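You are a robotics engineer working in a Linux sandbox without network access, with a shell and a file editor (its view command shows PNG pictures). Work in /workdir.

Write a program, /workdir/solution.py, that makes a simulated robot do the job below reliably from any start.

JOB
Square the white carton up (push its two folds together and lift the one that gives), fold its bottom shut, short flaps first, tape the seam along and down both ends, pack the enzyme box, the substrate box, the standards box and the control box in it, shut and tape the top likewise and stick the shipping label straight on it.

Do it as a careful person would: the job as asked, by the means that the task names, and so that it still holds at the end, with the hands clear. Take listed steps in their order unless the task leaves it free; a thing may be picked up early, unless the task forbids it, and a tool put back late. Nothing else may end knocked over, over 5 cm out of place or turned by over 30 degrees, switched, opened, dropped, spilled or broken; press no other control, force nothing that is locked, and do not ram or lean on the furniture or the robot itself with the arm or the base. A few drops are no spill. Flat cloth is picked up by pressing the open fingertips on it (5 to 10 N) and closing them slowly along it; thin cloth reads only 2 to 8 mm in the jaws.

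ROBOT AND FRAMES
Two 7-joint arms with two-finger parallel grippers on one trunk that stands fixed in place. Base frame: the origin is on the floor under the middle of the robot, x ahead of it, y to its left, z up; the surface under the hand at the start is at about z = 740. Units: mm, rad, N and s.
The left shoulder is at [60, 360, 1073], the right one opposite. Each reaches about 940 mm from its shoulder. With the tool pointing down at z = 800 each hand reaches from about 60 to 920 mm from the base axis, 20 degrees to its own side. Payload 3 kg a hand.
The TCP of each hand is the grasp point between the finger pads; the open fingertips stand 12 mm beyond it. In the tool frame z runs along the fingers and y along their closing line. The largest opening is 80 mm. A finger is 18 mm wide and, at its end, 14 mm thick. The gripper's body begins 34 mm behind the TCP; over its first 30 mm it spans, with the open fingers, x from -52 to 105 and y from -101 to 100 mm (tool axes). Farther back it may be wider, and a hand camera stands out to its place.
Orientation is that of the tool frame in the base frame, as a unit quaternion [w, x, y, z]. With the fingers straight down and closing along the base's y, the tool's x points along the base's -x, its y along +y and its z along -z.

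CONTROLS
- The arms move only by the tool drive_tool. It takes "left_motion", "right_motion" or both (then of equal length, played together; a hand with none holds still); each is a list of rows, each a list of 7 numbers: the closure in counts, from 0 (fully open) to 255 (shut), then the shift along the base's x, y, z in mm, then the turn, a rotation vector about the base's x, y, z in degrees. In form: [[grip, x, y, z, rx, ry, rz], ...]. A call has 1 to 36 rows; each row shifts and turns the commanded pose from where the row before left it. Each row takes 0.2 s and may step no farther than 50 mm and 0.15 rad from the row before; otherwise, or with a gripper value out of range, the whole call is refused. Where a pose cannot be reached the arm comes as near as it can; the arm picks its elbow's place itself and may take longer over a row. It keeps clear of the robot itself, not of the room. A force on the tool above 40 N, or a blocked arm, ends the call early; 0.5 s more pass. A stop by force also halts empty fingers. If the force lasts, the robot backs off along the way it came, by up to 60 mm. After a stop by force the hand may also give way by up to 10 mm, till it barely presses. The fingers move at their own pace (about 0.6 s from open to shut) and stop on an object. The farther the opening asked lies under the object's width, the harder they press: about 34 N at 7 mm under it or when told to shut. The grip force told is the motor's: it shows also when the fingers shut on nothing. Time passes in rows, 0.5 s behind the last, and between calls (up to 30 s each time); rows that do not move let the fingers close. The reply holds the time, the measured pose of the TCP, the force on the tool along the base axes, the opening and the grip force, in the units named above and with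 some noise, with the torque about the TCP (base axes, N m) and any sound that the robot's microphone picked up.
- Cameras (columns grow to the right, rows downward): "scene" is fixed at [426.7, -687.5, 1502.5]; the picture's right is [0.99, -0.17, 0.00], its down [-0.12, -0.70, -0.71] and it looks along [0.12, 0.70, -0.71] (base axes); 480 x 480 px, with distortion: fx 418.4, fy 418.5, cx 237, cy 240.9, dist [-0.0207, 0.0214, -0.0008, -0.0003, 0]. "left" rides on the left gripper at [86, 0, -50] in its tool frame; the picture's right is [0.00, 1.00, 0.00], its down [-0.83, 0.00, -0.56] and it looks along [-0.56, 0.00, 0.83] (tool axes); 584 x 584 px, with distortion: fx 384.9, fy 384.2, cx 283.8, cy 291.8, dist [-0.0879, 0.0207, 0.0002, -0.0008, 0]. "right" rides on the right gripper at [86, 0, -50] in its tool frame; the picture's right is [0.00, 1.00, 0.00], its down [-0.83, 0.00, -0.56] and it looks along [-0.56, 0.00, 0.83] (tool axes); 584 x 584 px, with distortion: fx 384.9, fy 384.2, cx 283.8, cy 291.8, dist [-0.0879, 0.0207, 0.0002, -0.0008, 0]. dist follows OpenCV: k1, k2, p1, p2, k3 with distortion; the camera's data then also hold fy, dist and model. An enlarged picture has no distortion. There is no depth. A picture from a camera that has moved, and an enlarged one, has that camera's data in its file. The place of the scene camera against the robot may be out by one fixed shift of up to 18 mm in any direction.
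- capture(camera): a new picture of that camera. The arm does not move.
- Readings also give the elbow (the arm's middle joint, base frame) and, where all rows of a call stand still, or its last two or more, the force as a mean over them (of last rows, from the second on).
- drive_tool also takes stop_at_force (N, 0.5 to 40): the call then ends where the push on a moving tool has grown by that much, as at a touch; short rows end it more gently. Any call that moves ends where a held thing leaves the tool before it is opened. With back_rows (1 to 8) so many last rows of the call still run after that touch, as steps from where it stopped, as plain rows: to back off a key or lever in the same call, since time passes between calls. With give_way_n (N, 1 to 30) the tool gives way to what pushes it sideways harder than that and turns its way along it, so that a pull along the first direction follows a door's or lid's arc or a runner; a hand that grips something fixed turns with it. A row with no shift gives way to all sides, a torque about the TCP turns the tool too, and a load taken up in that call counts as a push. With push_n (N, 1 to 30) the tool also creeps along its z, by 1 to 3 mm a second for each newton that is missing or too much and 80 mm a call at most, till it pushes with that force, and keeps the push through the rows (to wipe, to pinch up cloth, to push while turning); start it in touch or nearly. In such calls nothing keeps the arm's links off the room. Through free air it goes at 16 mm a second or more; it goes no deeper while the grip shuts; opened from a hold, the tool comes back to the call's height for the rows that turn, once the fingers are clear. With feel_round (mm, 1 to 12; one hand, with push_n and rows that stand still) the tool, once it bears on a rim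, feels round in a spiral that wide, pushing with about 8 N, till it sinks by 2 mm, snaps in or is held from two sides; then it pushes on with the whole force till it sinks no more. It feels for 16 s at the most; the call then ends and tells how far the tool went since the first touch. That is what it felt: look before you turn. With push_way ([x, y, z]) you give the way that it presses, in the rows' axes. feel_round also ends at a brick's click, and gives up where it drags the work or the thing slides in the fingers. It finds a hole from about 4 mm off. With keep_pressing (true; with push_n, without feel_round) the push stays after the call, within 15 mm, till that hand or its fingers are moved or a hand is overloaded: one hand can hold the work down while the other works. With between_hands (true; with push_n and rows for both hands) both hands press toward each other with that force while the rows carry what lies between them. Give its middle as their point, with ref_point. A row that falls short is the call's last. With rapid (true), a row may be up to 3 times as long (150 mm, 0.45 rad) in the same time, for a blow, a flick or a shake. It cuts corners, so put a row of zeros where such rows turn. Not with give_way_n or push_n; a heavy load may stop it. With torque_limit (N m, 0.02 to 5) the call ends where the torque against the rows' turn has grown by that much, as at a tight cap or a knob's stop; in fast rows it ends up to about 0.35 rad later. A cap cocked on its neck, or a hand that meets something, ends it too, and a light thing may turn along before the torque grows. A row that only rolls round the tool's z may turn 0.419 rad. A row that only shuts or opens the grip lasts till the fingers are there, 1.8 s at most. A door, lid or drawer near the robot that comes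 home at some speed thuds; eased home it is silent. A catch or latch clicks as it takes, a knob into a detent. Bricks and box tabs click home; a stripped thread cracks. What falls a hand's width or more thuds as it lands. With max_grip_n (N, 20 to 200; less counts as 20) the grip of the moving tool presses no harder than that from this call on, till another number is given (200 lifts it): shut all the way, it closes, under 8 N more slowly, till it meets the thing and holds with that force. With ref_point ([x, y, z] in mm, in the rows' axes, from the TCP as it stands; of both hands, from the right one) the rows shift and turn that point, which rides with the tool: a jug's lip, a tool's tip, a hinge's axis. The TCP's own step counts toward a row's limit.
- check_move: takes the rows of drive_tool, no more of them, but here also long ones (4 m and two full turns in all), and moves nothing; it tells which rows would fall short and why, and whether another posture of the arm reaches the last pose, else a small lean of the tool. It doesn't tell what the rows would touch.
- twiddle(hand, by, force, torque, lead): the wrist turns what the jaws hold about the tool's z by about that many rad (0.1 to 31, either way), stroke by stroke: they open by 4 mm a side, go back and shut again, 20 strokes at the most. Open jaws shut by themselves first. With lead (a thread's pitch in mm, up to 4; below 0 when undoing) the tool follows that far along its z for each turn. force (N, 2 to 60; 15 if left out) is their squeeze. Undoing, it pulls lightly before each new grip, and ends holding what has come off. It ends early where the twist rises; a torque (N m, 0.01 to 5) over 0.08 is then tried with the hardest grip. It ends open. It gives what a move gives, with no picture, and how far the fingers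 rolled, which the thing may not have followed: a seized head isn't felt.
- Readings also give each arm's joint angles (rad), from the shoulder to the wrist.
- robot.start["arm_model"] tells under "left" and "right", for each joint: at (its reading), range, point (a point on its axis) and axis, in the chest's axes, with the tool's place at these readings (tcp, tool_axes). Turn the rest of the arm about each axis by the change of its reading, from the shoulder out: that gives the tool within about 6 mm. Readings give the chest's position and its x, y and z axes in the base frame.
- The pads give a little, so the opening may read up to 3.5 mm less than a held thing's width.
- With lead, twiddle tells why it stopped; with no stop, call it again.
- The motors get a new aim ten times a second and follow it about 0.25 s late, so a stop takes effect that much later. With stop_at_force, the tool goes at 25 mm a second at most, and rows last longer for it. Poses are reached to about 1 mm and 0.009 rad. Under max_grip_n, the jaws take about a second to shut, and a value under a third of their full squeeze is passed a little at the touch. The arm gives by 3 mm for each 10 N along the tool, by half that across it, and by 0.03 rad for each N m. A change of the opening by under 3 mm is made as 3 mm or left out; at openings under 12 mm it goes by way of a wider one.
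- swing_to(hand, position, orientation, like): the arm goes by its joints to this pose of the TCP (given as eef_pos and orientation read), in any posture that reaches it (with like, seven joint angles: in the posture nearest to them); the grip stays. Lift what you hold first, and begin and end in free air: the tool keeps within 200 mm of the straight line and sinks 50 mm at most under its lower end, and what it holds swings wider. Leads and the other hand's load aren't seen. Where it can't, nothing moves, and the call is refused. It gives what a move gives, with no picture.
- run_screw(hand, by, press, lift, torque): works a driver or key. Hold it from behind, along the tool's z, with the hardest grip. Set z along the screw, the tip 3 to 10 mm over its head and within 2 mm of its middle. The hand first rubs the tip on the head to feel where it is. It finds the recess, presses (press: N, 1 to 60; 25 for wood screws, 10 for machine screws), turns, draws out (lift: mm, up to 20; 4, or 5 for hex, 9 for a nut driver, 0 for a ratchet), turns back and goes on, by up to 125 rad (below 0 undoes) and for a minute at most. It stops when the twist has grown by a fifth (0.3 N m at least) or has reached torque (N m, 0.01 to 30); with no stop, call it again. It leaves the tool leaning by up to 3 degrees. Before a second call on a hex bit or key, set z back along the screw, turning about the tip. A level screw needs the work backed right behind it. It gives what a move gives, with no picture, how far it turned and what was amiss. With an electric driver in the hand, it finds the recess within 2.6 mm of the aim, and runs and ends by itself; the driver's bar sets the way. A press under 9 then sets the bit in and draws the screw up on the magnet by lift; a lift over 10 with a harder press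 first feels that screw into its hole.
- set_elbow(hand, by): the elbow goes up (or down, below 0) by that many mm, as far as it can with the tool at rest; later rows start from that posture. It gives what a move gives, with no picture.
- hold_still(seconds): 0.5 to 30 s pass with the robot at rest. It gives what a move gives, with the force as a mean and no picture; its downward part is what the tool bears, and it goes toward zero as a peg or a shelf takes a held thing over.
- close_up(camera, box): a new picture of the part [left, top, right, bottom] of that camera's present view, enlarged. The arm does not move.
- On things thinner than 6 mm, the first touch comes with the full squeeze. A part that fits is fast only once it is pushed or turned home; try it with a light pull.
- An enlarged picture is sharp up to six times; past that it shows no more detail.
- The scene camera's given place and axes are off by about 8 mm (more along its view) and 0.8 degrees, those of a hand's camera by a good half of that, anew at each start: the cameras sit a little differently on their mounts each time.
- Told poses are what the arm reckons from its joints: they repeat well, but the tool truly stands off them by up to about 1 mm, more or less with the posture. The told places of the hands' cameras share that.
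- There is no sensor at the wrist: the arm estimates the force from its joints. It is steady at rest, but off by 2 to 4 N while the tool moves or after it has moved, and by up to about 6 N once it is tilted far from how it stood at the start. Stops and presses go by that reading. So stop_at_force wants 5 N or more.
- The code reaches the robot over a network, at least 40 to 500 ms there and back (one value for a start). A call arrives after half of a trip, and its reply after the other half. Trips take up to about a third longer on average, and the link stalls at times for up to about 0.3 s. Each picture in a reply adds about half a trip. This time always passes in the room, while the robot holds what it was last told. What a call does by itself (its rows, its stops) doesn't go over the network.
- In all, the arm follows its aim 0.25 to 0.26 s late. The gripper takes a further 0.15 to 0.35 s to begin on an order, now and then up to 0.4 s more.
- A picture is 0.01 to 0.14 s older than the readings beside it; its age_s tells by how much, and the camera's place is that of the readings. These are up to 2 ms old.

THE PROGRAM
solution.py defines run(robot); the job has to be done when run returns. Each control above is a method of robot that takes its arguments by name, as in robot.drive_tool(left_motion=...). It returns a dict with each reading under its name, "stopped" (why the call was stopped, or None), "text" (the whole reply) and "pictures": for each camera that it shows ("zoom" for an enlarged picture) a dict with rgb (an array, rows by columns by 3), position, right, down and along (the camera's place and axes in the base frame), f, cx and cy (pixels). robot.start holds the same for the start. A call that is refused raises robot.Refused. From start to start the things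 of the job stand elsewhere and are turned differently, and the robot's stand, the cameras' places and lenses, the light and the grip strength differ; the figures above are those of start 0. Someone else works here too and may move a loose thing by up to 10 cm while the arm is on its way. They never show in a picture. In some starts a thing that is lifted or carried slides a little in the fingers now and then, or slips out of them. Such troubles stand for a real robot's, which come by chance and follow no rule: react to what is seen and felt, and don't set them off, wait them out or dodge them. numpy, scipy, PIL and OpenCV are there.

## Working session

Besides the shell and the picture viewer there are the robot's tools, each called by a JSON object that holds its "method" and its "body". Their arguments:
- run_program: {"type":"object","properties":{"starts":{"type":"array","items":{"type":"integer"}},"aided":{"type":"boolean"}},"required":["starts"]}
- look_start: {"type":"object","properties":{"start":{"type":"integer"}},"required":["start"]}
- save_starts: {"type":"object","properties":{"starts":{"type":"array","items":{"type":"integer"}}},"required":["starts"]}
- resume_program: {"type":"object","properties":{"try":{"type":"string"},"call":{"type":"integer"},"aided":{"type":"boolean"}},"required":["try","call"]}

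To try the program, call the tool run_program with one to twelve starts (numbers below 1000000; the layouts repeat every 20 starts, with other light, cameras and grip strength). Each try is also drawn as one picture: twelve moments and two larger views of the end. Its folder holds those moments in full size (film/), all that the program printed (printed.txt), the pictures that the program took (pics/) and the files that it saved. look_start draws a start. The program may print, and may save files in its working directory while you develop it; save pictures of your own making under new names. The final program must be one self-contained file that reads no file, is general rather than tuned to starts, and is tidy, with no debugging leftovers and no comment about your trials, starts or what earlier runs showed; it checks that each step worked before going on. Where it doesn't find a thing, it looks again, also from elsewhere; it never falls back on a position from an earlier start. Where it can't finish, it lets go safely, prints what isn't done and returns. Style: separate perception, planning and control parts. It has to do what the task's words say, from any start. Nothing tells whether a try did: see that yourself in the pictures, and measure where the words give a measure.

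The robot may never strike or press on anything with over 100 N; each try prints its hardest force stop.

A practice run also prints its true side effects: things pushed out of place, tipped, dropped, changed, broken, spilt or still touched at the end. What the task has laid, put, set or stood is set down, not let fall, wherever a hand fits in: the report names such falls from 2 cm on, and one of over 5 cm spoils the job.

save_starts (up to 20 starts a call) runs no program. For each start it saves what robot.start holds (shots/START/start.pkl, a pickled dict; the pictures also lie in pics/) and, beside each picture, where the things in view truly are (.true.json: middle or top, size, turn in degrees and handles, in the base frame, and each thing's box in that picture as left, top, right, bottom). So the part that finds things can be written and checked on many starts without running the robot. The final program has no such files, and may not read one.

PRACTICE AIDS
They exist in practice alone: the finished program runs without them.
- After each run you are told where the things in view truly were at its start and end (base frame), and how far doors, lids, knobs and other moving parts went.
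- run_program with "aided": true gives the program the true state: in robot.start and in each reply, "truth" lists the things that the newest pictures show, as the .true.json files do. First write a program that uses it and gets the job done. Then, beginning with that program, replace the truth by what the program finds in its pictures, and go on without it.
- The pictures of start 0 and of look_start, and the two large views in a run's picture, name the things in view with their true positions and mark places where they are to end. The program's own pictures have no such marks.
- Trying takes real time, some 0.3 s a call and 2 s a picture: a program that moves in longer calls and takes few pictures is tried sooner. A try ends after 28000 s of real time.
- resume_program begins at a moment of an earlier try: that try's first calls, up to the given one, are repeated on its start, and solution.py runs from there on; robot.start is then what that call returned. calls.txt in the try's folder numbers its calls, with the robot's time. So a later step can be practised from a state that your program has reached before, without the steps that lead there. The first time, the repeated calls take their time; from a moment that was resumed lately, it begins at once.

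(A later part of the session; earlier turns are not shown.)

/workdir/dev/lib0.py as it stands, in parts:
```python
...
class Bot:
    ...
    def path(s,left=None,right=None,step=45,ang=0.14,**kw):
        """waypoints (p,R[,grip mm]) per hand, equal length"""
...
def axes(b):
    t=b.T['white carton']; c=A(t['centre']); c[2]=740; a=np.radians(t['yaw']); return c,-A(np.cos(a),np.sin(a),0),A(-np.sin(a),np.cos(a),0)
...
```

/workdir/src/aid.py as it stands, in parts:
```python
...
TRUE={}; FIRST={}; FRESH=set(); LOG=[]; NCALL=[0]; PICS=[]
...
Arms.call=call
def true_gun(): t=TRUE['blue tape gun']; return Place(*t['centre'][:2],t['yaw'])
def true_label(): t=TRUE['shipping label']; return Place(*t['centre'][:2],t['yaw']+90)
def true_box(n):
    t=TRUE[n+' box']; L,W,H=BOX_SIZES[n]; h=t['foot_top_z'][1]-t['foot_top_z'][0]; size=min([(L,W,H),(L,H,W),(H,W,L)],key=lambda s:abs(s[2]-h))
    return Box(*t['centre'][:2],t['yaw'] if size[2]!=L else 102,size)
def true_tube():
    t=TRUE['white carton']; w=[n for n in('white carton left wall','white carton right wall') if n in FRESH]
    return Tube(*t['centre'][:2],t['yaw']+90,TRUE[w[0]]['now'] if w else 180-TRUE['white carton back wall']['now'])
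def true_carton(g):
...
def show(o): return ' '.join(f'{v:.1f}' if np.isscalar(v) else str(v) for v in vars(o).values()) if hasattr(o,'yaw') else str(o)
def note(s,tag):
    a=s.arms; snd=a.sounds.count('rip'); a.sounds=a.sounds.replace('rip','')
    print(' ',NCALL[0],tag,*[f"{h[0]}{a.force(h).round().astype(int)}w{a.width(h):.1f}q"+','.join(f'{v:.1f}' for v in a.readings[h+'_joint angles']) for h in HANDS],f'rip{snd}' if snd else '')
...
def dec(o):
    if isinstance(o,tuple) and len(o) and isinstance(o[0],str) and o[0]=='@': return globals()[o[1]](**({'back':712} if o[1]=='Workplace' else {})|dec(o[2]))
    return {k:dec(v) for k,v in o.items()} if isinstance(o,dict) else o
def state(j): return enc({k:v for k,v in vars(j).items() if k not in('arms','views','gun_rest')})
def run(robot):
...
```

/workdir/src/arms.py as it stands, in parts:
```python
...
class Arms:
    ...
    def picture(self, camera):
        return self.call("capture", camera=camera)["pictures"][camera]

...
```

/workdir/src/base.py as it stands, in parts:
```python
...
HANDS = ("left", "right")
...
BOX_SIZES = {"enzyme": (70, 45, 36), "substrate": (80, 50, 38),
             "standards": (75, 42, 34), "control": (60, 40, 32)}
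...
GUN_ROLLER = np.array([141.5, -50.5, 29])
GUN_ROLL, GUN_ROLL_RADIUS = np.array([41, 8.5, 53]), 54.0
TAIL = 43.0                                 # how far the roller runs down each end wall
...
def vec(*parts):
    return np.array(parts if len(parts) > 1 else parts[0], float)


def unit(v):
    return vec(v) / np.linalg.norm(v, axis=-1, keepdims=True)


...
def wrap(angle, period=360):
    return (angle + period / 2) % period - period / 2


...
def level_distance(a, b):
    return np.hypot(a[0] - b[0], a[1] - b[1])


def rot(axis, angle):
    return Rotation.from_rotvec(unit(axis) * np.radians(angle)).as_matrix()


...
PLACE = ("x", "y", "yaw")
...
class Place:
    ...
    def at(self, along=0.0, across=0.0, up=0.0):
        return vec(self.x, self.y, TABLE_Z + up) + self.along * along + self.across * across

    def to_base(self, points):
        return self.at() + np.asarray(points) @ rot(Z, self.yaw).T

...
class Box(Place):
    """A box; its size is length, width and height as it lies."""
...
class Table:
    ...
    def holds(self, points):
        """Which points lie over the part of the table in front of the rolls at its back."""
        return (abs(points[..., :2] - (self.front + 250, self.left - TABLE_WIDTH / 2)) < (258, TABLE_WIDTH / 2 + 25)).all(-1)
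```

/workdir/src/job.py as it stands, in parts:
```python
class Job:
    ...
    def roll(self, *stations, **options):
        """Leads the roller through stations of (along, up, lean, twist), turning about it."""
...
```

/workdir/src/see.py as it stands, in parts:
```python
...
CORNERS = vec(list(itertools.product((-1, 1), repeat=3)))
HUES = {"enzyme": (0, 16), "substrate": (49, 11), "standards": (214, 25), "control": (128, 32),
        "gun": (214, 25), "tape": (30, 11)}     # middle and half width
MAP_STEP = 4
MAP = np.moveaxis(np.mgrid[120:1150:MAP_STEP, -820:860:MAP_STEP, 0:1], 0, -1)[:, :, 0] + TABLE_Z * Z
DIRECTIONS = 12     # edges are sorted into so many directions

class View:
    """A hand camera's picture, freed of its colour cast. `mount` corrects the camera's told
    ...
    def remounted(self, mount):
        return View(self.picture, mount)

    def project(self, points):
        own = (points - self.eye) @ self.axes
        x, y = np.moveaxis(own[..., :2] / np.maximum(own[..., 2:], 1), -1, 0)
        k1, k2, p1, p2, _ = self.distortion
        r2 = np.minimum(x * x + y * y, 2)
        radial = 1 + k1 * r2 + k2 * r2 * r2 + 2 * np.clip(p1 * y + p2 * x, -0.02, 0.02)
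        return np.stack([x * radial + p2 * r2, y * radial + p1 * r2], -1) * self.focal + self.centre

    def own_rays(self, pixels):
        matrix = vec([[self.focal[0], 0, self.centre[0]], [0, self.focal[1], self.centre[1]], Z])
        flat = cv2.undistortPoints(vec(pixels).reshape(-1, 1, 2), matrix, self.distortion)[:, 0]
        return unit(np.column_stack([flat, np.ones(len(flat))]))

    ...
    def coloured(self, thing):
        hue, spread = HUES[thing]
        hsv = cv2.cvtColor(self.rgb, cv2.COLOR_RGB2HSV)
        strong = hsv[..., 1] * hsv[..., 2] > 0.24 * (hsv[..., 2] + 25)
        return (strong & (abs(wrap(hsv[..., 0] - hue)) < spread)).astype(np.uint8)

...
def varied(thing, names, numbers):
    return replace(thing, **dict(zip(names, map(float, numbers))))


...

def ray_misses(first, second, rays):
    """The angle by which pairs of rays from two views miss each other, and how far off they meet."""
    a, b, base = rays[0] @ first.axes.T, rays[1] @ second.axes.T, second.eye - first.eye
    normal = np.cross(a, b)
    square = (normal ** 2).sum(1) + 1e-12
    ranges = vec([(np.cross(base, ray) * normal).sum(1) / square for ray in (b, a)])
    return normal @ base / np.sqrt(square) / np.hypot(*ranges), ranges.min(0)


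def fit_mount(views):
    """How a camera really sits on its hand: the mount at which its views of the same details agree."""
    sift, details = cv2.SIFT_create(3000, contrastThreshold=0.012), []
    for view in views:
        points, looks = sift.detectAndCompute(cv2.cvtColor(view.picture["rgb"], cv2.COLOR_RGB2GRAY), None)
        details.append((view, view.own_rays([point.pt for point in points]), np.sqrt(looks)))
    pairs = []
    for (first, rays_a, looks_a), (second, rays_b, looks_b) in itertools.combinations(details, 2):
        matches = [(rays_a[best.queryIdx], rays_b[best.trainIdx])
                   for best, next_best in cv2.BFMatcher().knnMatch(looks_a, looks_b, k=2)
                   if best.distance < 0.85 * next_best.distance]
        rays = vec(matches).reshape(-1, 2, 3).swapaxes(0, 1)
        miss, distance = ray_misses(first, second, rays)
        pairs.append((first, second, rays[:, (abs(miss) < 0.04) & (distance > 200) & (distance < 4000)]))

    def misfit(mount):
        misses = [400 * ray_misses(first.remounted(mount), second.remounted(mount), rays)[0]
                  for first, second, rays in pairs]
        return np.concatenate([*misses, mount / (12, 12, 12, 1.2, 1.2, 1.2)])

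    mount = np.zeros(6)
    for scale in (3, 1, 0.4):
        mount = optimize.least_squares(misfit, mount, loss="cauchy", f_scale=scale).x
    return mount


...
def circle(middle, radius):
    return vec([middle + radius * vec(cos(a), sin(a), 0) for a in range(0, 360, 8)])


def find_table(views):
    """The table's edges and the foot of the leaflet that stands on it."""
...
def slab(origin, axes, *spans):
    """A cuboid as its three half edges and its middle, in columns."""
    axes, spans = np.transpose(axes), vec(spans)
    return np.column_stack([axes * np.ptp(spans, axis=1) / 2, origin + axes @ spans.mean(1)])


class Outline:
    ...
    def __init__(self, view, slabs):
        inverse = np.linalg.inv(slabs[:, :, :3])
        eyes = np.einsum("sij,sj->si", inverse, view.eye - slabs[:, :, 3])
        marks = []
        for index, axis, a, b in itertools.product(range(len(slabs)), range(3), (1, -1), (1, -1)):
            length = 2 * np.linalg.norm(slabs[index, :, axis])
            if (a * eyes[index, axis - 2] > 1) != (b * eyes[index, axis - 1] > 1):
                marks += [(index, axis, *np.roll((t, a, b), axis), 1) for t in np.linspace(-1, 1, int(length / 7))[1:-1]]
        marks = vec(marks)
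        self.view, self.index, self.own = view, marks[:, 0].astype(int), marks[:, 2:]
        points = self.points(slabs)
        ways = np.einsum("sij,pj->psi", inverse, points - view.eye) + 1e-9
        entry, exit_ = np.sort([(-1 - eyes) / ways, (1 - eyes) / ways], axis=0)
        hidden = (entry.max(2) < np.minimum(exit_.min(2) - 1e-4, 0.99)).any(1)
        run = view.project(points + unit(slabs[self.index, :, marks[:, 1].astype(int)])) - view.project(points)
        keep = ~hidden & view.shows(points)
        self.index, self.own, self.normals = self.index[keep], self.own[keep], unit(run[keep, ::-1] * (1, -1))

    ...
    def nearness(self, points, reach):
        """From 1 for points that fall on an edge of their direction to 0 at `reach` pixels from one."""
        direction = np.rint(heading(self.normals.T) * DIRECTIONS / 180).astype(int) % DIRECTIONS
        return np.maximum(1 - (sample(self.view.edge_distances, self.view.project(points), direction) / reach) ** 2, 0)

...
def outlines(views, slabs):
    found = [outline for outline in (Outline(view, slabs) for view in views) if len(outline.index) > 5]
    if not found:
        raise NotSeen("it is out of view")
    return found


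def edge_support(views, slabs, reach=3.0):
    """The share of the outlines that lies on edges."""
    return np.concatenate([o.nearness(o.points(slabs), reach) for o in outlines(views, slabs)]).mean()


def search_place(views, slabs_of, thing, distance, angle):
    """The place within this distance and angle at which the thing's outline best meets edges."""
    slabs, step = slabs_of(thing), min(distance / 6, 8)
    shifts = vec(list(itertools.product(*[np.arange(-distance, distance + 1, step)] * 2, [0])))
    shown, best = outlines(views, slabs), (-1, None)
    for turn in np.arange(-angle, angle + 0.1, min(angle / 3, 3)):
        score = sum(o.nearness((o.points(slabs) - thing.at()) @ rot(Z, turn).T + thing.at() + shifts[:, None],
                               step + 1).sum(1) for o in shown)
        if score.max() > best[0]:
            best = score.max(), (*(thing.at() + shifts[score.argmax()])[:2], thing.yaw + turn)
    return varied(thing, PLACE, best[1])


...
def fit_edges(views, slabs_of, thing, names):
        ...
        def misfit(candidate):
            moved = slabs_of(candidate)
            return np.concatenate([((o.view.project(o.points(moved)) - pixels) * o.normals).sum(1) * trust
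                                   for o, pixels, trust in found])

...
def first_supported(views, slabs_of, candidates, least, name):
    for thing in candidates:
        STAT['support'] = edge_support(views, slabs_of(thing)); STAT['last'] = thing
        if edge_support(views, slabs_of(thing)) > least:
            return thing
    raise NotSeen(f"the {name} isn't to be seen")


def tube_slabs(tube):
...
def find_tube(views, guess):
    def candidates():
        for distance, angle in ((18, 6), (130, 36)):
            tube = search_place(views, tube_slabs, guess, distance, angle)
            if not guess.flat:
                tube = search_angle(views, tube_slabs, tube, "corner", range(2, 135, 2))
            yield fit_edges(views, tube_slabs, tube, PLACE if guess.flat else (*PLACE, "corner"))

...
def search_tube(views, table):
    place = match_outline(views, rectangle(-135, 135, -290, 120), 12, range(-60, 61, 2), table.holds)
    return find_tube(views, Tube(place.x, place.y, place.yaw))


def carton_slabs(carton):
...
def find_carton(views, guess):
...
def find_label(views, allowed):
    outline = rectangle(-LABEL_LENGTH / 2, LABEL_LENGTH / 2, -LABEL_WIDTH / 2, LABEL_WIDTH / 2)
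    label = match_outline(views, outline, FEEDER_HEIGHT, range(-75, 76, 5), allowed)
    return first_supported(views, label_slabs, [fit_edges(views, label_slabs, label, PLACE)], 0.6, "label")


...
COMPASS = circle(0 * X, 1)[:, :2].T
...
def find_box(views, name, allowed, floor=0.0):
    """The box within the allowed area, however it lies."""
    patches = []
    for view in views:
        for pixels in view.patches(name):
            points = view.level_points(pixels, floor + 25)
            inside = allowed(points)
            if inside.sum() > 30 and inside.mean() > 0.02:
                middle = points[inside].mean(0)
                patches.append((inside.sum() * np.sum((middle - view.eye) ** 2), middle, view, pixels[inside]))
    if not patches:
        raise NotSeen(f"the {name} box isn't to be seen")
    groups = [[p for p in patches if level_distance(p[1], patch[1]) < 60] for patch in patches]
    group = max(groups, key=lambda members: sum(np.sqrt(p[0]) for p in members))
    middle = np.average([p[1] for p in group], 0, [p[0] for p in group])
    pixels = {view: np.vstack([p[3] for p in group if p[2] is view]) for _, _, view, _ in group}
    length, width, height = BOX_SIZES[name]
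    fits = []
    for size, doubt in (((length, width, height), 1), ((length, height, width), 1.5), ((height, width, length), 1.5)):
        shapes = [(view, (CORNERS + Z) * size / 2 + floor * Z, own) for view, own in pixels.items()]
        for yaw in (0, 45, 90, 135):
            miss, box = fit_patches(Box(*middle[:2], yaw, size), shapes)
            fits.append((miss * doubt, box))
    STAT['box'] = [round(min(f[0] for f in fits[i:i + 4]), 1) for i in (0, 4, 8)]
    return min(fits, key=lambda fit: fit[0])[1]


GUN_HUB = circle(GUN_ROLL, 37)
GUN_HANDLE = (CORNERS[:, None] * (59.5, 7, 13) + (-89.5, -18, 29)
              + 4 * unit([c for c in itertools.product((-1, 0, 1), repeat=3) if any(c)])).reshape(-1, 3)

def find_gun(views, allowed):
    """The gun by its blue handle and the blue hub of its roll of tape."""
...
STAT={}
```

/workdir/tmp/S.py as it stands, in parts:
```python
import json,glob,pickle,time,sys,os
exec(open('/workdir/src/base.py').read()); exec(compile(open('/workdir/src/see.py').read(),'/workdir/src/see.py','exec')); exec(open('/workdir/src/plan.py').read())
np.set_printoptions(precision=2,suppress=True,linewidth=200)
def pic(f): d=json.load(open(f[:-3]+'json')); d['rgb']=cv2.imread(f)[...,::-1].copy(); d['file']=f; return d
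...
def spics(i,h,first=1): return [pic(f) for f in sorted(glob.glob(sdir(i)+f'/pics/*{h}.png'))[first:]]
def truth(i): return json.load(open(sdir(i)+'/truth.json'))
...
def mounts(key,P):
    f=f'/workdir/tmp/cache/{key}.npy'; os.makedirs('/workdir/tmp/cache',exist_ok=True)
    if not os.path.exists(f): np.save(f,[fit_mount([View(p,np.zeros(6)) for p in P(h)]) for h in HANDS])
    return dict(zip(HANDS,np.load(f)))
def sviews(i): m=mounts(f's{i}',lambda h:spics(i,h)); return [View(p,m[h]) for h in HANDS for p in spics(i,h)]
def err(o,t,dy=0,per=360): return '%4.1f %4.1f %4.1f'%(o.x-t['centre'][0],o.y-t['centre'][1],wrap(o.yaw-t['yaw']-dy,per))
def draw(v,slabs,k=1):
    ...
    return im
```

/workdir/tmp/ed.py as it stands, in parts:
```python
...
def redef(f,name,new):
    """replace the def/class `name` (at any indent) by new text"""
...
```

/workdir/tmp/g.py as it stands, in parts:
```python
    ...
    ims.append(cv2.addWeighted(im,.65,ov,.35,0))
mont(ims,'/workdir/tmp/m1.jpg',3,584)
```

```bash
cd /workdir && cat > tmp/t.py <<'E'
exec(open('/workdir/tmp/S.py').read())
rows=[]
for i,n in((2,'control'),(12,'control'),(7,'control'),(14,'standards'),(8,'substrate')):
    V=sviews(i); c=vec(truth(i)[n+' box']['centre']); r=[]
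    for v in V[:4]:
        u=tuple(map(float,np.clip(v.project(c),0,583))); im=np.clip(v.rgb,0,255).astype(np.uint8)[...,::-1].copy(); m=im.copy(); m[v.coloured(n)>0]=(255,0,255)
        r+=[cv2.resize(cv2.getRectSubPix(a,(100,100),u),None,fx=2,fy=2) for a in(im,m)]
    rows.append(np.hstack(r))
cv2.imwrite('tmp/m1.jpg',np.vstack(rows))
src=open('/workdir/src/see.py').read(); body=src[src.index('def fit_mount'):src.index('    def misfit(mount)')].replace('fit_mount','get_pairs')+'    return pairs\n'; exec(body)
for i in(7,14,18,11,2):
    V=[View(p,np.zeros(6)) for h in HANDS for p in spics(i,h)]; pairs=get_pairs(V)
    def rem(v,x,intr):
        k=V.index(v)//4; w=v.remounted(x[9*k:9*k+6]); return w,(1+x[9*k+6]/100*intr)
    for cross,intr in((0,0),(0,1),(1,0),(1,1)):
        def f(x):
            o=[]
            for a,b,r in pairs:
                if cross or V.index(a)//4==V.index(b)//4:
                    (A,sa),(B,sb)=rem(a,x,intr),rem(b,x,intr); o.append(400*ray_misses(A,B,[unit(r[0]*(1,1,sa)),unit(r[1]*(1,1,sb))])[0])
            return np.concatenate(o+[x/np.tile([12,12,12,1.2,1.2,1.2,2,1,1],2)])
        x=np.zeros(18)
        for s in(3,1,.4): r=optimize.least_squares(f,x,loss='cauchy',f_scale=s); x=r.x
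        print(i,cross,intr,len(r.fun),(abs(r.fun)<.5).sum(),x[:7],x[9:16])
E
time python3 tmp/t.py
```

```text
7 0 0 1962 1208 [ 4.54 -5.01 -6.84 -0.38 -0.06  0.32  0.  ] [ 0.07 -2.36 -0.07  0.11  0.12  0.04  0.  ]
7 0 1 1962 1203 [ 4.65 -5.06 -8.19 -0.39 -0.07  0.31  0.32] [-0.1  -2.21 -3.91  0.13  0.14  0.05  0.87]
7 1 0 3167 1858 [ 4.14 -4.83 -7.31 -0.37 -0.01  0.3  -0.  ] [-1.86 -3.79  3.17  0.01  0.35 -0.12  0.  ]
7 1 1 3167 1851 [ 4.29 -4.93 -8.56 -0.38 -0.03  0.29  0.3 ] [-2.08 -3.74  1.79  0.02  0.37 -0.12  0.32]
14 0 0 2142 1435 [ 7.14 -6.75 -2.23 -0.22 -0.02  0.17  0.  ] [ 4.1   1.34 -7.48 -0.2   0.06  0.18  0.  ]
14 0 1 2142 1437 [ 7.16 -6.76 -2.34 -0.22 -0.02  0.17  0.02] [ 3.92  1.34 -9.04 -0.19  0.08  0.19  0.42]
14 1 0 3277 1898 [ 6.97 -7.12 -1.29 -0.25  0.    0.19  0.  ] [ 3.86  1.72 -9.52 -0.21  0.12  0.07  0.  ]
14 1 1 3277 1940 [ 7.14 -7.06 -2.35 -0.25 -0.01  0.18  0.13] [ 4.55  2.18 -4.68 -0.16  0.06  0.05 -1.07]
18 0 0 1656 1087 [ 3.    1.33  4.5  -0.05  0.12 -0.14  0.  ] [ 3.39 -1.41  0.12  0.11  0.21 -0.04  0.  ]
18 0 1 1656 1092 [ 3.2   1.14  2.48 -0.07  0.1  -0.13  0.41] [ 3.75 -1.18  1.49  0.12  0.18 -0.05 -0.41]
18 1 0 2992 1754 [ 2.86  1.32  4.28 -0.04  0.14 -0.14  0.  ] [ 3.38 -1.53 -0.3   0.07  0.2   0.02  0.  ]
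18 1 1 2992 1750 [ 3.02  1.39  2.82 -0.04  0.12 -0.15  0.28] [ 3.5  -1.73  0.26  0.05  0.19  0.02 -0.11]
11 0 0 1367 930 [ 3.05 -1.39  2.7  -0.18  0.17 -0.23  0.  ] [-3.21 -0.92 -0.3  -0.34 -0.06 -0.16  0.  ]
11 0 1 1367 939 [ 2.79 -1.19  4.33 -0.16  0.2  -0.23 -0.4 ] [-2.95 -0.72  0.55 -0.32 -0.09 -0.17 -0.23]
11 1 0 2599 1641 [ 3.08 -1.4   2.91 -0.19  0.16 -0.24  0.  ] [-3.2  -0.59  0.01 -0.3  -0.04 -0.19  0.  ]
11 1 1 2599 1644 [ 2.88 -1.32  4.23 -0.19  0.18 -0.24 -0.3 ] [-3.14 -0.36  0.01 -0.28 -0.05 -0.19 -0.04]
2 0 0 1716 1176 [ -0.14   4.01 -11.07   0.09  -0.2   -0.19   0.  ] [-4.18 -1.28 -9.65 -0.08 -0.04 -0.24  0.  ]
2 0 1 1716 1174 [ -0.08   3.95 -11.54   0.08  -0.2   -0.19   0.09] [-4.22 -1.29 -9.96 -0.08 -0.04 -0.24  0.06]
2 1 0 3224 2026 [  0.06   3.78 -10.05   0.09  -0.22  -0.14  -0.  ] [ -4.47  -0.99 -10.81  -0.09  -0.01  -0.27   0.  ]
2 1 1 3224 2029 [ 0.04  3.84 -9.7   0.09 -0.22 -0.14 -0.08] [ -4.39  -0.98 -10.07  -0.09  -0.01  -0.27  -0.14]
real	0m30.152s
user	0m53.805s
sys	0m0.551s
```

View /workdir/tmp/m1.jpg

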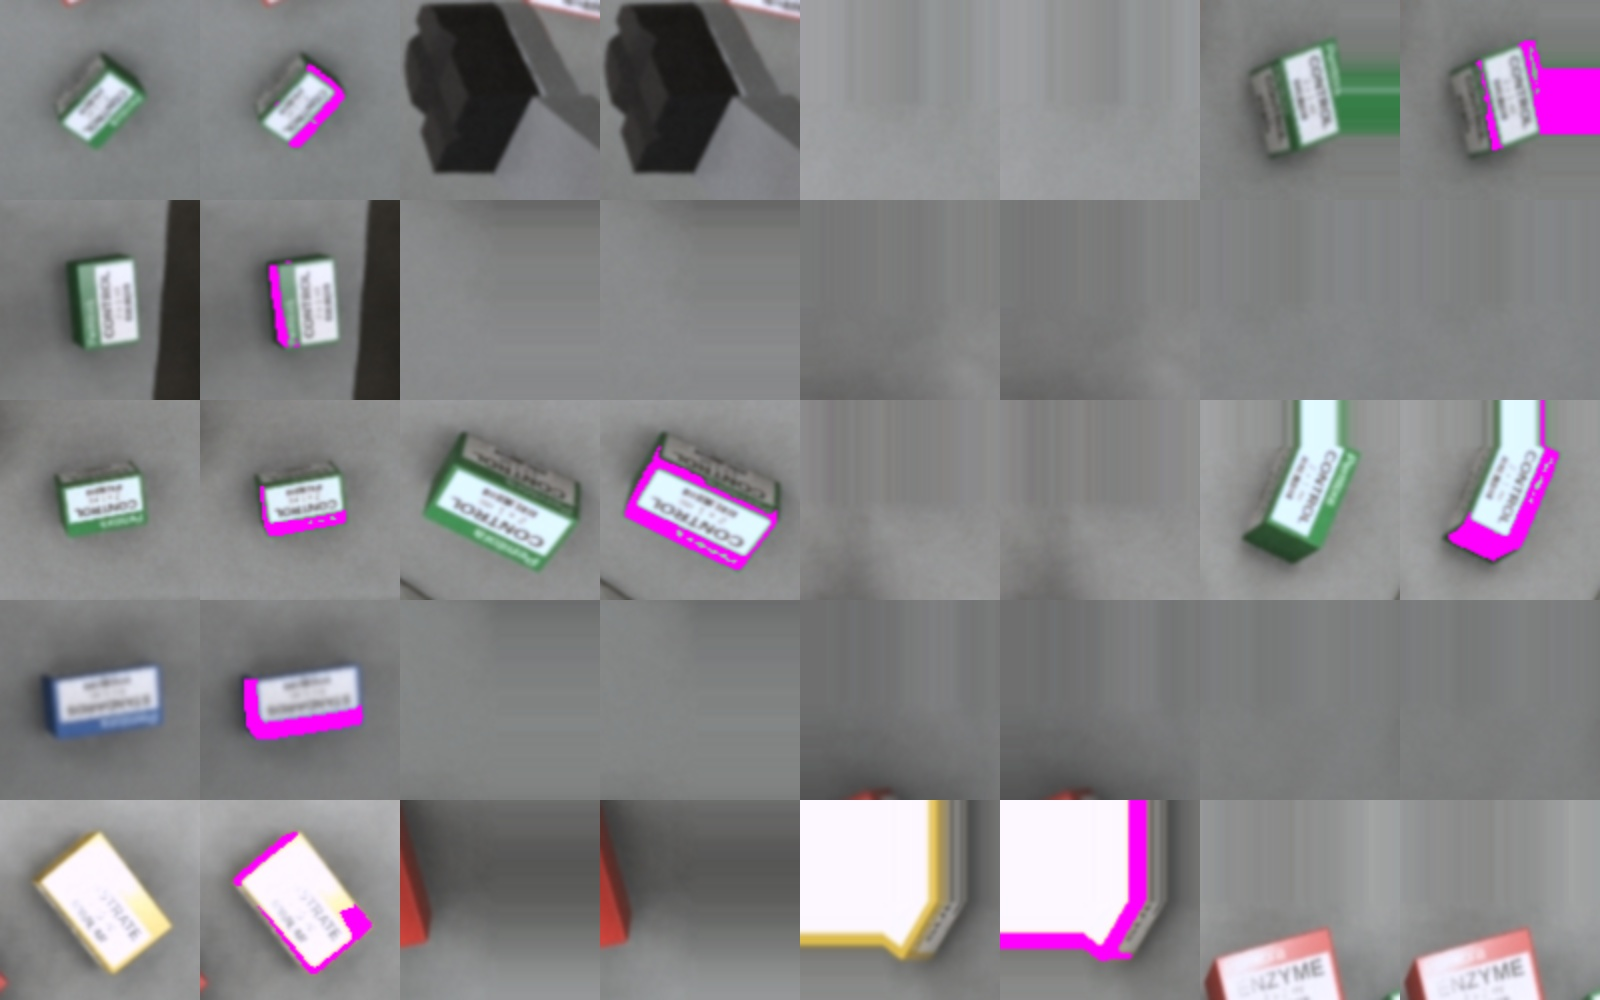

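```bash
cd /workdir && python3 - <<'E'
import sys; sys.path.insert(0,'tmp'); from ed import *
redef('see','fit_mount','''
def fit_mounts(views_by_hand):
    """How the cameras really sit on the hands: the mounts at which views of the same details agree."""
    sift, details = cv2.SIFT_create(3000, contrastThreshold=0.012), []
    for hand, views in enumerate(views_by_hand):
        for view in views:
            grey = cv2.cvtColor(view.picture["rgb"], cv2.COLOR_RGB2GRAY)
            points, looks = sift.detectAndCompute(grey, view.unhidden)
            details.append((hand, view, view.own_rays([point.pt for point in points]), np.sqrt(looks)))
    pairs = []
    for pair in itertools.combinations(details, 2):
        hands, views, rays, looks = zip(*pair)
        rays = vec([(rays[0][best.queryIdx], rays[1][best.trainIdx])
                    for best, next_best in cv2.BFMatcher().knnMatch(*looks, k=2)
                    if best.distance < 0.85 * next_best.distance]).reshape(-1, 2, 3).swapaxes(0, 1)
        miss, distance = ray_misses(views, rays)
        pairs.append((hands, views, rays[:, (abs(miss) < 0.04) & (distance > 200) & (distance < 4000)]))

    def misfit(numbers):
        mounts = numbers.reshape(2, 6)
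        misses = [400 * ray_misses([view.remounted(mounts[hand]) for hand, view in zip(hands, views)], rays)[0]
                  for hands, views, rays in pairs]
        return np.concatenate([*misses, *(mounts / (12, 12, 12, 1.2, 1.2, 1.2))])

    numbers = np.zeros(12)
    for scale in (3, 1, 0.4):
        numbers = optimize.least_squares(misfit, numbers, loss="cauchy", f_scale=scale).x
    return dict(zip(HANDS, numbers.reshape(2, 6)))
''')
sub('see','def ray_misses(first, second, rays):','def ray_misses(views, rays):')
sub('see','rays[0] @ first.axes.T, rays[1] @ second.axes.T, second.eye - first.eye','rays[0] @ views[0].axes.T, rays[1] @ views[1].axes.T, views[1].eye - views[0].eye')
sub('see','''            length = 2 * np.linalg.norm(slabs[index, :, axis])
            if (a * eyes[index, axis - 2] > 1) != (b * eyes[index, axis - 1] > 1):
                marks += [(index, axis, *np.roll((t, a, b), axis), 1) for t in np.linspace(-1, 1, int(length / 7))[1:-1]]
''','''            sizes = 2 * np.linalg.norm(slabs[index, :, :3], axis=0)
            faces_shown = int(a * eyes[index, axis - 2] > 1) + int(b * eyes[index, axis - 1] > 1)
            if faces_shown == 1 or faces_shown == 2 and sizes.min() > 10:
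                marks += [(index, axis, *(t, a, b, t, a, b)[3 - axis:6 - axis], 1)
                          for t in np.linspace(-1, 1, 6 + int(sizes[axis] / 9))[1:-1]]
''')
sub('see','''HUES = {"enzyme": (0, 16), "substrate": (49, 11), "standards": (214, 25), "control": (128, 32),
        "gun": (214, 25), "tape": (30, 11)}     # middle and half width''','''COLOURS = {"enzyme": (0, 16, 0.2), "substrate": (49, 11, 0.26), "standards": (214, 25, 0.2),
           "control": (128, 32, 0.16), "gun": (214, 25, 0.24), "tape": (30, 11, 0.26)}    # hue, spread, saturation''')
sub('see','hue, spread = HUES[thing]','hue, spread, saturation = COLOURS[thing]')
sub('see','> 0.24 * (hsv','> saturation * (hsv')
s=open('src/see.py').read(); a=s.index("    pixels = {view: np.vstack"); b=s.index("GUN_HUB =")
s=s[:a]+'''    views = list(dict.fromkeys(p[2] for p in sorted(group, key=lambda p: -len(p[3]))))[:3]

    def slabs_of(box):
        return slab(box.at(up=floor), (box.along, box.across, Z), *((-1, 1), (-1, 1), (0, 2)) * vec([box.size]).T / 2)[None]

    def merit(box):
        corners = box.to_base((CORNERS + Z) * box.size / 2 + floor * Z)
        outside = [np.maximum((pixels @ COMPASS).max(0) - (view.project(corners) @ COMPASS).max(0), 0).mean()
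                   for _, _, view, pixels in group]
        return (edge_support(views, slabs_of(box)) + 0.08 * (box.size == BOX_SIZES[name])
                - min(0.1 * np.average(outside, weights=[p[0] for p in group]), 0.3))

    length, width, height = BOX_SIZES[name]
    rough = [search_place(views, slabs_of, Box(*middle[:2], yaw, size), 33, 5, 3) for yaw in range(0, 180, 15)
             for size in ((length, width, height), (length, height, width), (height, width, length))]
    fine = [fit_edges(views, slabs_of, box, PLACE) for box in sorted(rough, key=merit)[-8:]]
    STAT['box'] = [round(max([merit(b) for b in fine if b.size[2]==h]+[0]), 2) for h in (height, width, length)]
    return first_supported(views, slabs_of, [max(fine, key=merit)], 0.5, f"{name} box")


'''+s[b:]
s=s.replace("circle(GUN_ROLL, 37)","circle(GUN_ROLL, 35.3)").replace("(59.5, 7, 13) + (-89.5, -18, 29)","(59.4, 4.9, 10.4) + (-87.6, -18, 30.7)").replace("+ 4 * unit([c","+ 5.4 * unit([c")
open('src/see.py','w').write(s)
sub('base','np.array([41, 8.5, 53])','np.array([36.3, 9, 54])')
redef('see','search_place','''
def search_place(views, slabs_of, thing, distance, angle, step):
    """The place within this distance and angle at which the thing's outline best meets edges."""
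    slabs = slabs_of(thing)
    shifts = vec(list(itertools.product(*[np.arange(-distance, distance + 1, step)] * 2, [0])))
    shown, best = outlines(views, slabs), (-1, None)
    for turn in np.linspace(-angle, angle, 2 * (angle // 3) + 1):
        score = sum(o.nearness((o.points(slabs) - thing.at()) @ rot(Z, turn).T + thing.at() + shifts[:, None],
                               step + 2).sum(1) for o in shown)
        if score.max() > best[0]:
            best = score.max(), (*(thing.at() + shifts[score.argmax()])[:2], thing.yaw + turn)
    return varied(thing, PLACE, best[1])
''')
sub('see','for distance, angle in ((18, 6), (130, 36)):','for limits in SEARCHES:',2)
sub('see','guess, distance, angle)','guess, *limits)',2)
sub('see','DIRECTIONS = 12 ','SEARCHES = ((18, 6, 3), (128, 36, 8))    # distance, angle and step: near the guess, then widely\nDIRECTIONS = 12 ')
sub('tmp/S.py',"np.save(f,[fit_mount([View(p,np.zeros(6)) for p in P(h)]) for h in HANDS])","np.save(f,list(fit_mounts([[View(p,np.zeros(6)) for p in P(h)] for h in HANDS]).values()))")
E
rm tmp/cache/*; cat > tmp/t_survey.py <<'E'
exec(open('/workdir/tmp/S.py').read())
for i in range(20):
    V=sviews(i); T=truth(i); t0=time.time(); tb=find_table(V); g=T['blue tape gun']['centre']; print(i,end=' ')
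    for fn,n,dy,k in((lambda:search_tube(V,tb),'white carton',90,'support'),(lambda:find_label(V,tb.holds),'shipping label',90,'support'),(lambda:find_gun(V,tb.holds),'blue tape gun',0,'gun')):
        try: print(err(fn(),T[n],dy),end='|')
        except Trouble as e: print(e,STAT.get(k),end=' | ')
    for n in BOX_SIZES:
        try: b=find_box(V,n,lambda p:tb.holds(p)&(p[...,1]>g[1]+100)); e=vec(err(b,T[n+' box'],0,180).split()); print('%.0f/%.0f'%(np.hypot(*e[:2]),abs(e[2])),*STAT['box'][:2],end='|')
        except Trouble as e: print(e,end='|')
    print('%.1f'%(time.time()-t0))
E
time python3 tmp/t_survey.py
```

```text
0  0.6 -1.3  0.5| 0.7 -1.2 -0.1| 1.0 -1.0 -0.5|2/1 0.8 0.43|2/0 0.76 0.43|3/2 0.92 0.55|2/1 0.9 0.58|10.5
1 -0.0  1.1  0.2|-0.4  0.4 -0.2|-0.7  0.1  0.1|1/0 0.89 0.65|1/0 0.84 0.45|1/2 0.85 0.58|1/1 0.87 0.51|8.9
2  0.8 -0.6 -0.1| 0.2 -2.0  0.5| 0.6 -0.4 -0.1|1/0 0.92 0.62|1/0 0.85 0.49|1/0 0.91 0.66|1/0 0.88 0.65|9.7
3  0.8 -0.8 -0.4| 0.1  0.3  0.0|-0.8  0.9  0.1|1/0 0.83 0.5|1/0 0.79 0.39|1/0 0.89 0.62|2/0 0.85 0.54|10.0
4  0.4 -1.2 -0.2|-2.2  0.5 -0.2|-0.6 -0.1 -0.2|1/1 0.85 0.51|2/1 0.86 0.47|1/0 0.85 0.51|2/2 0.91 0.53|10.9
5 -0.6 -1.0  0.2|-0.3 -0.4 -0.2|-0.8  0.0 -0.5|1/1 0.86 0.48|1/0 0.95 0.42|1/0 0.89 0.68|1/1 0.91 0.6|10.9
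6 -1.5 -0.6  0.5|-0.4  0.6  0.2|-1.1  0.0 -0.5|2/2 0.86 0.45|2/1 0.88 0.47|2/1 0.89 0.5|2/1 0.89 0.6|10.0
7 -3.6  0.4  0.8|-2.3 -1.0 -0.3|-2.0  0.0 -0.6|0/1 0.89 0.56|2/0 0.83 0.45|2/1 0.85 0.47|2/2 0.9 0.5|10.1
8  0.7  0.3  0.1|-0.9 -0.0 -0.5|-0.2  1.3 -0.3|2/1 0.86 0.36|2/1 0.85 0.47|2/1 0.88 0.51|3/0 0.88 0.59|10.9
9  0.6  0.3 -0.3|-0.2  0.2  0.5| 0.2  1.0 -0.1|2/0 0.82 0.32|1/1 0.88 0.46|2/1 0.91 0.52|3/0 0.96 0.47|9.5
10  2.1  0.5 -0.4| 1.0  0.2 -0.1| 1.2  0.3 -0.4|0/1 0.85 0.48|1/0 0.83 0.39|1/0 0.87 0.48|2/2 0.91 0.65|10.8
11 -1.4 -3.1  0.4|-1.2 -0.6 -0.5|-1.6 -0.1  0.1|2/1 0.81 0.46|2/0 0.85 0.29|3/0 0.93 0.64|3/1 0.81 0.59|11.0
12  1.0  0.0 -0.3| 0.2  0.0  0.2| 0.2 -0.0  0.1|3/0 0.85 0.5|2/0 0.92 0.5|2/0 0.85 0.55|2/1 0.9 0.66|11.1
13  1.7  1.9  0.4|-0.1 -1.5 -0.5| 0.2 -0.3 -0.1|2/0 0.72 0.52|3/0 0.83 0.46|1/1 0.79 0.54|2/1 0.93 0.52|10.9
14 -0.1 -1.9  0.1| 0.5 -1.7 -0.0| 0.8 -0.9  0.1|3/1 0.79 0.48|0/0 0.73 0.27|1/1 0.68 0.44|1/2 0.75 0.61|11.0
15 -0.4 -0.6  0.1|-0.5 -0.2 -0.1|-1.0  0.8 -0.2|2/1 0.81 0.48|1/0 0.89 0.36|0/2 0.91 0.61|1/0 0.92 0.71|11.0
16 -0.3 -1.5  0.1|-0.3  0.2  0.4| 0.0  0.4  0.1|0/0 0.88 0.42|2/2 0.86 0.57|1/0 0.87 0.57|1/0 0.89 0.59|10.9
17  0.4 -1.3 -0.5| 0.2 -1.1 -0.0|-0.4 -0.5 -0.4|2/0 0.87 0.61|2/1 0.92 0.47|1/2 0.86 0.59|2/0 0.92 0.56|11.6
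18  1.0 -0.4  0.4|-0.1 -0.8  0.2| 0.0 -0.2  0.2|1/0 0.83 0.5|1/0 0.89 0.58|2/1 0.88 0.62|1/0 0.89 0.62|11.1
19  2.2  1.2 -0.3| 0.4 -0.0  0.1| 1.3  0.6  0.1|2/1 0.9 0.55|2/1 0.84 0.51|2/0 0.88 0.45|1/2 0.91 0.62|10.2
real	4m8.560s
user	4m29.798s
sys	0m4.359s
```

```bash
cd /workdir; cat > tmp/t.py <<'E'
exec(open('/workdir/tmp/S.py').read())
a=open('/workdir/src/aid.py').read(); exec(a[a.index('def true_gun'):a.index('def note')]); exec(a[a.index('def dec'):a.index('def state')])
ims=[]
for runs in(('067','068'),('064','065')):
  L=sum([looks(r) for r in runs],[]); m=mounts('r'+runs[0],lambda h:[pic(e['files'][h]) for e in L[:4]]); TRUE={}
  for e in L:
    TRUE.update(e['truth']); FRESH=set(e['truth'])
    if e['step']=='survey' or not e['files']: continue
    V=[View(pic(f),m[h]) for h,f in e['files'].items()]; st=dec(pickle.loads(e['state'])); t0=time.time(); print(e['step'],end=' ')
    near=lambda g,r:(lambda p:np.linalg.norm((p-g.at())[...,:2],axis=-1)<r)
    try:
        if len(V)==2 and st['carton'] is None: t=true_tube(); o=find_tube(V,replace(t,x=t.x+8,y=t.y-9,yaw=t.yaw+3,corner=90 if t.corner>10 else 2)); sl=tube_slabs(o)
        elif len(V)==2 or e['step'][:4]=='tape' and V[0].eye[2]>1100: t=true_carton(st['carton']); o=find_carton(V,st['carton'] if len(V)==2 else replace(st['carton'],left=90,right=90)); sl=carton_slabs(o)
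        elif e['step'][:4]=='tape': t=true_gun(); o=find_gun(V,near(t,130)); sl=None; print(STAT['gun'],end='')
        elif e['step']=='label': t=true_label(); o=find_label(V,near(t,130)); sl=None
        else: n=min(BOX_SIZES,key=lambda n:level_distance(true_box(n).at(),e['poses']['left'][0])); t=true_box(n); o=find_box(V,n,near(t,150)); o.yaw=t.yaw+wrap(o.yaw-t.yaw,180); sl=None; print(n,*STAT['box'],end=' ')
        print(*['%.1f'%(v-getattr(t,k)) for k,v in vars(o).items() if k not in('rim','size')],'s%.2f'%STAT['support'],'%.0fs'%(time.time()-t0))
        if sl is not None: ims+=[draw(v,sl) for v in V]
    except Trouble as x: print(x,STAT['support'],STAT['last'])
pickle.dump(ims,open('/workdir/tmp/ims.pkl','wb'))
E
time python3 tmp/t.py
```

```text
park control 0.96 0.36 0.24 2.2 1.0 0.3 s0.88 1s
park enzyme 0.93 0.12 0.25 2.0 0.7 -0.2 s0.86 1s
park substrate 0.87 0.16 0.22 1.3 1.0 0.3 s0.79 1s
park standards 0.94 0.23 0.12 1.4 1.0 -0.3 s0.86 1s
square 0.6 0.6 -0.3 0.0 s0.80 0s
square 0.0 -0.0 -0.2 0.0 s0.80 0s
square -0.1 0.7 -0.6 -1.0 s0.76 1s
stand 0.1 -5.0 0.1 1.4 s0.70 1s
open1 -0.2 0.7 -0.2 -0.5 -0.7 1.6 -1.3 -1.0 s0.74 2s
open1 0.8 0.2 -0.1 0.1 1.9 1.2 -0.1 -1.2 s0.79 2s
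fold1 0.5 1.0 -0.1 2.5 1.5 -2.2 -1.1 -1.2 s0.79 2s
fold1 -0.1 1.3 -0.0 0.9 -0.9 0.3 0.3 -2.0 s0.68 1s
tape1 0.3 1.0 -0.1 0.9 -1.0 0.0 0.0 -1.9 s0.69 1s
tape1 -0.8 1.3 -0.2 -2.2 0.4 0.0 0.0 -1.9 s0.71 1s
tape1 (2, np.float64(0.8))0.2 0.2 -0.2 s0.71 1s
tape1 0.2 0.2 -0.1 -14.3 -13.0 0.0 0.0 -2.0 s0.67 1s
open2 -0.1 0.5 -0.1 -0.7 -1.2 1.4 -0.4 2.3 s0.71 2s
open2 0.4 0.8 -0.2 2.2 1.8 -0.3 0.2 2.3 s0.75 2s
open2 0.5 0.3 -0.0 2.1 1.8 2.1 0.2 2.3 s0.77 2s
enzyme enzyme 0.92 0.21 0.31 1.6 0.3 -0.2 s0.84 1s
enzyme 0.2 0.1 -0.1 2.2 1.8 1.9 -0.1 2.3 s0.76 2s
substrate substrate 0.94 0.18 0.16 1.3 0.5 0.2 s0.86 1s
substrate 0.1 0.7 -0.1 2.1 1.7 1.9 0.0 2.2 s0.75 2s
standards standards 0.96 0.31 0.31 0.5 0.1 -0.3 s0.88 1s
standards 0.2 0.6 -0.1 2.2 1.8 1.9 0.1 2.3 s0.75 2s
control control 1.0 0.29 0.25 1.4 0.1 1.0 s0.92 1s
control 0.1 0.5 -0.1 2.0 1.9 1.6 0.0 2.3 s0.75 2s
fold2 0.3 0.9 0.2 2.3 1.6 -1.7 0.2 2.2 s0.83 2s
fold2 -0.1 1.1 0.1 -1.7 -1.8 -15.8 0.1 2.0 s0.68 1s
tape2 -0.2 1.1 0.0 -1.6 -0.4 0.0 0.0 1.9 s0.75 1s
tape2 2.7 1.4 0.3 -1.7 0.6 -1.1 0.0 -0.6 s0.70 1s
tape2 (2, np.float64(0.77))-0.1 0.2 -0.1 s0.70 1s
tape2 -0.3 0.6 0.0 -7.5 -5.0 0.0 0.1 1.8 s0.66 1s
label 0.6 1.0 0.3 s0.91 1s
label -0.7 1.0 -0.5 -3.8 -4.1 0.0 0.0 2.2 s0.64 1s
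park substrate 0.73 0.12 0.2 -1.8 0.5 -0.2 s0.65 1s
park standards 0.9 0.21 0.19 -0.8 -1.4 -0.3 s0.83 1s
park control 1.01 0.36 0.33 -1.0 1.1 -1.0 s0.93 1s
park control 0.93 0.33 0.31 -0.5 1.6 -1.3 s0.85 1s
park enzyme 0.86 0.2 0.25 -0.0 -0.2 0.5 s0.79 1s
square -0.9 -2.7 0.3 0.0 s0.70 0s
square -1.2 -0.8 0.1 0.0 s0.69 0s
square 1.8 -0.4 0.2 1.0 s0.61 1s
real	0m47.320s
user	0m51.896s
sys	0m0.629s
```

```bash
cd /workdir && python3 -c "
import pickle,cv2,numpy as np
I=pickle.load(open('tmp/ims.pkl','rb')); c=lambda i:cv2.resize(I[i][60:480,80:500],None,fx=1.15,fy=1.15)
cv2.imwrite('tmp/m1.jpg',np.vstack([np.hstack([c(i) for i in r]) for r in((6,7,12,13),(19,20,18,len(I)-1))]))"
```

```text
(no output)
```

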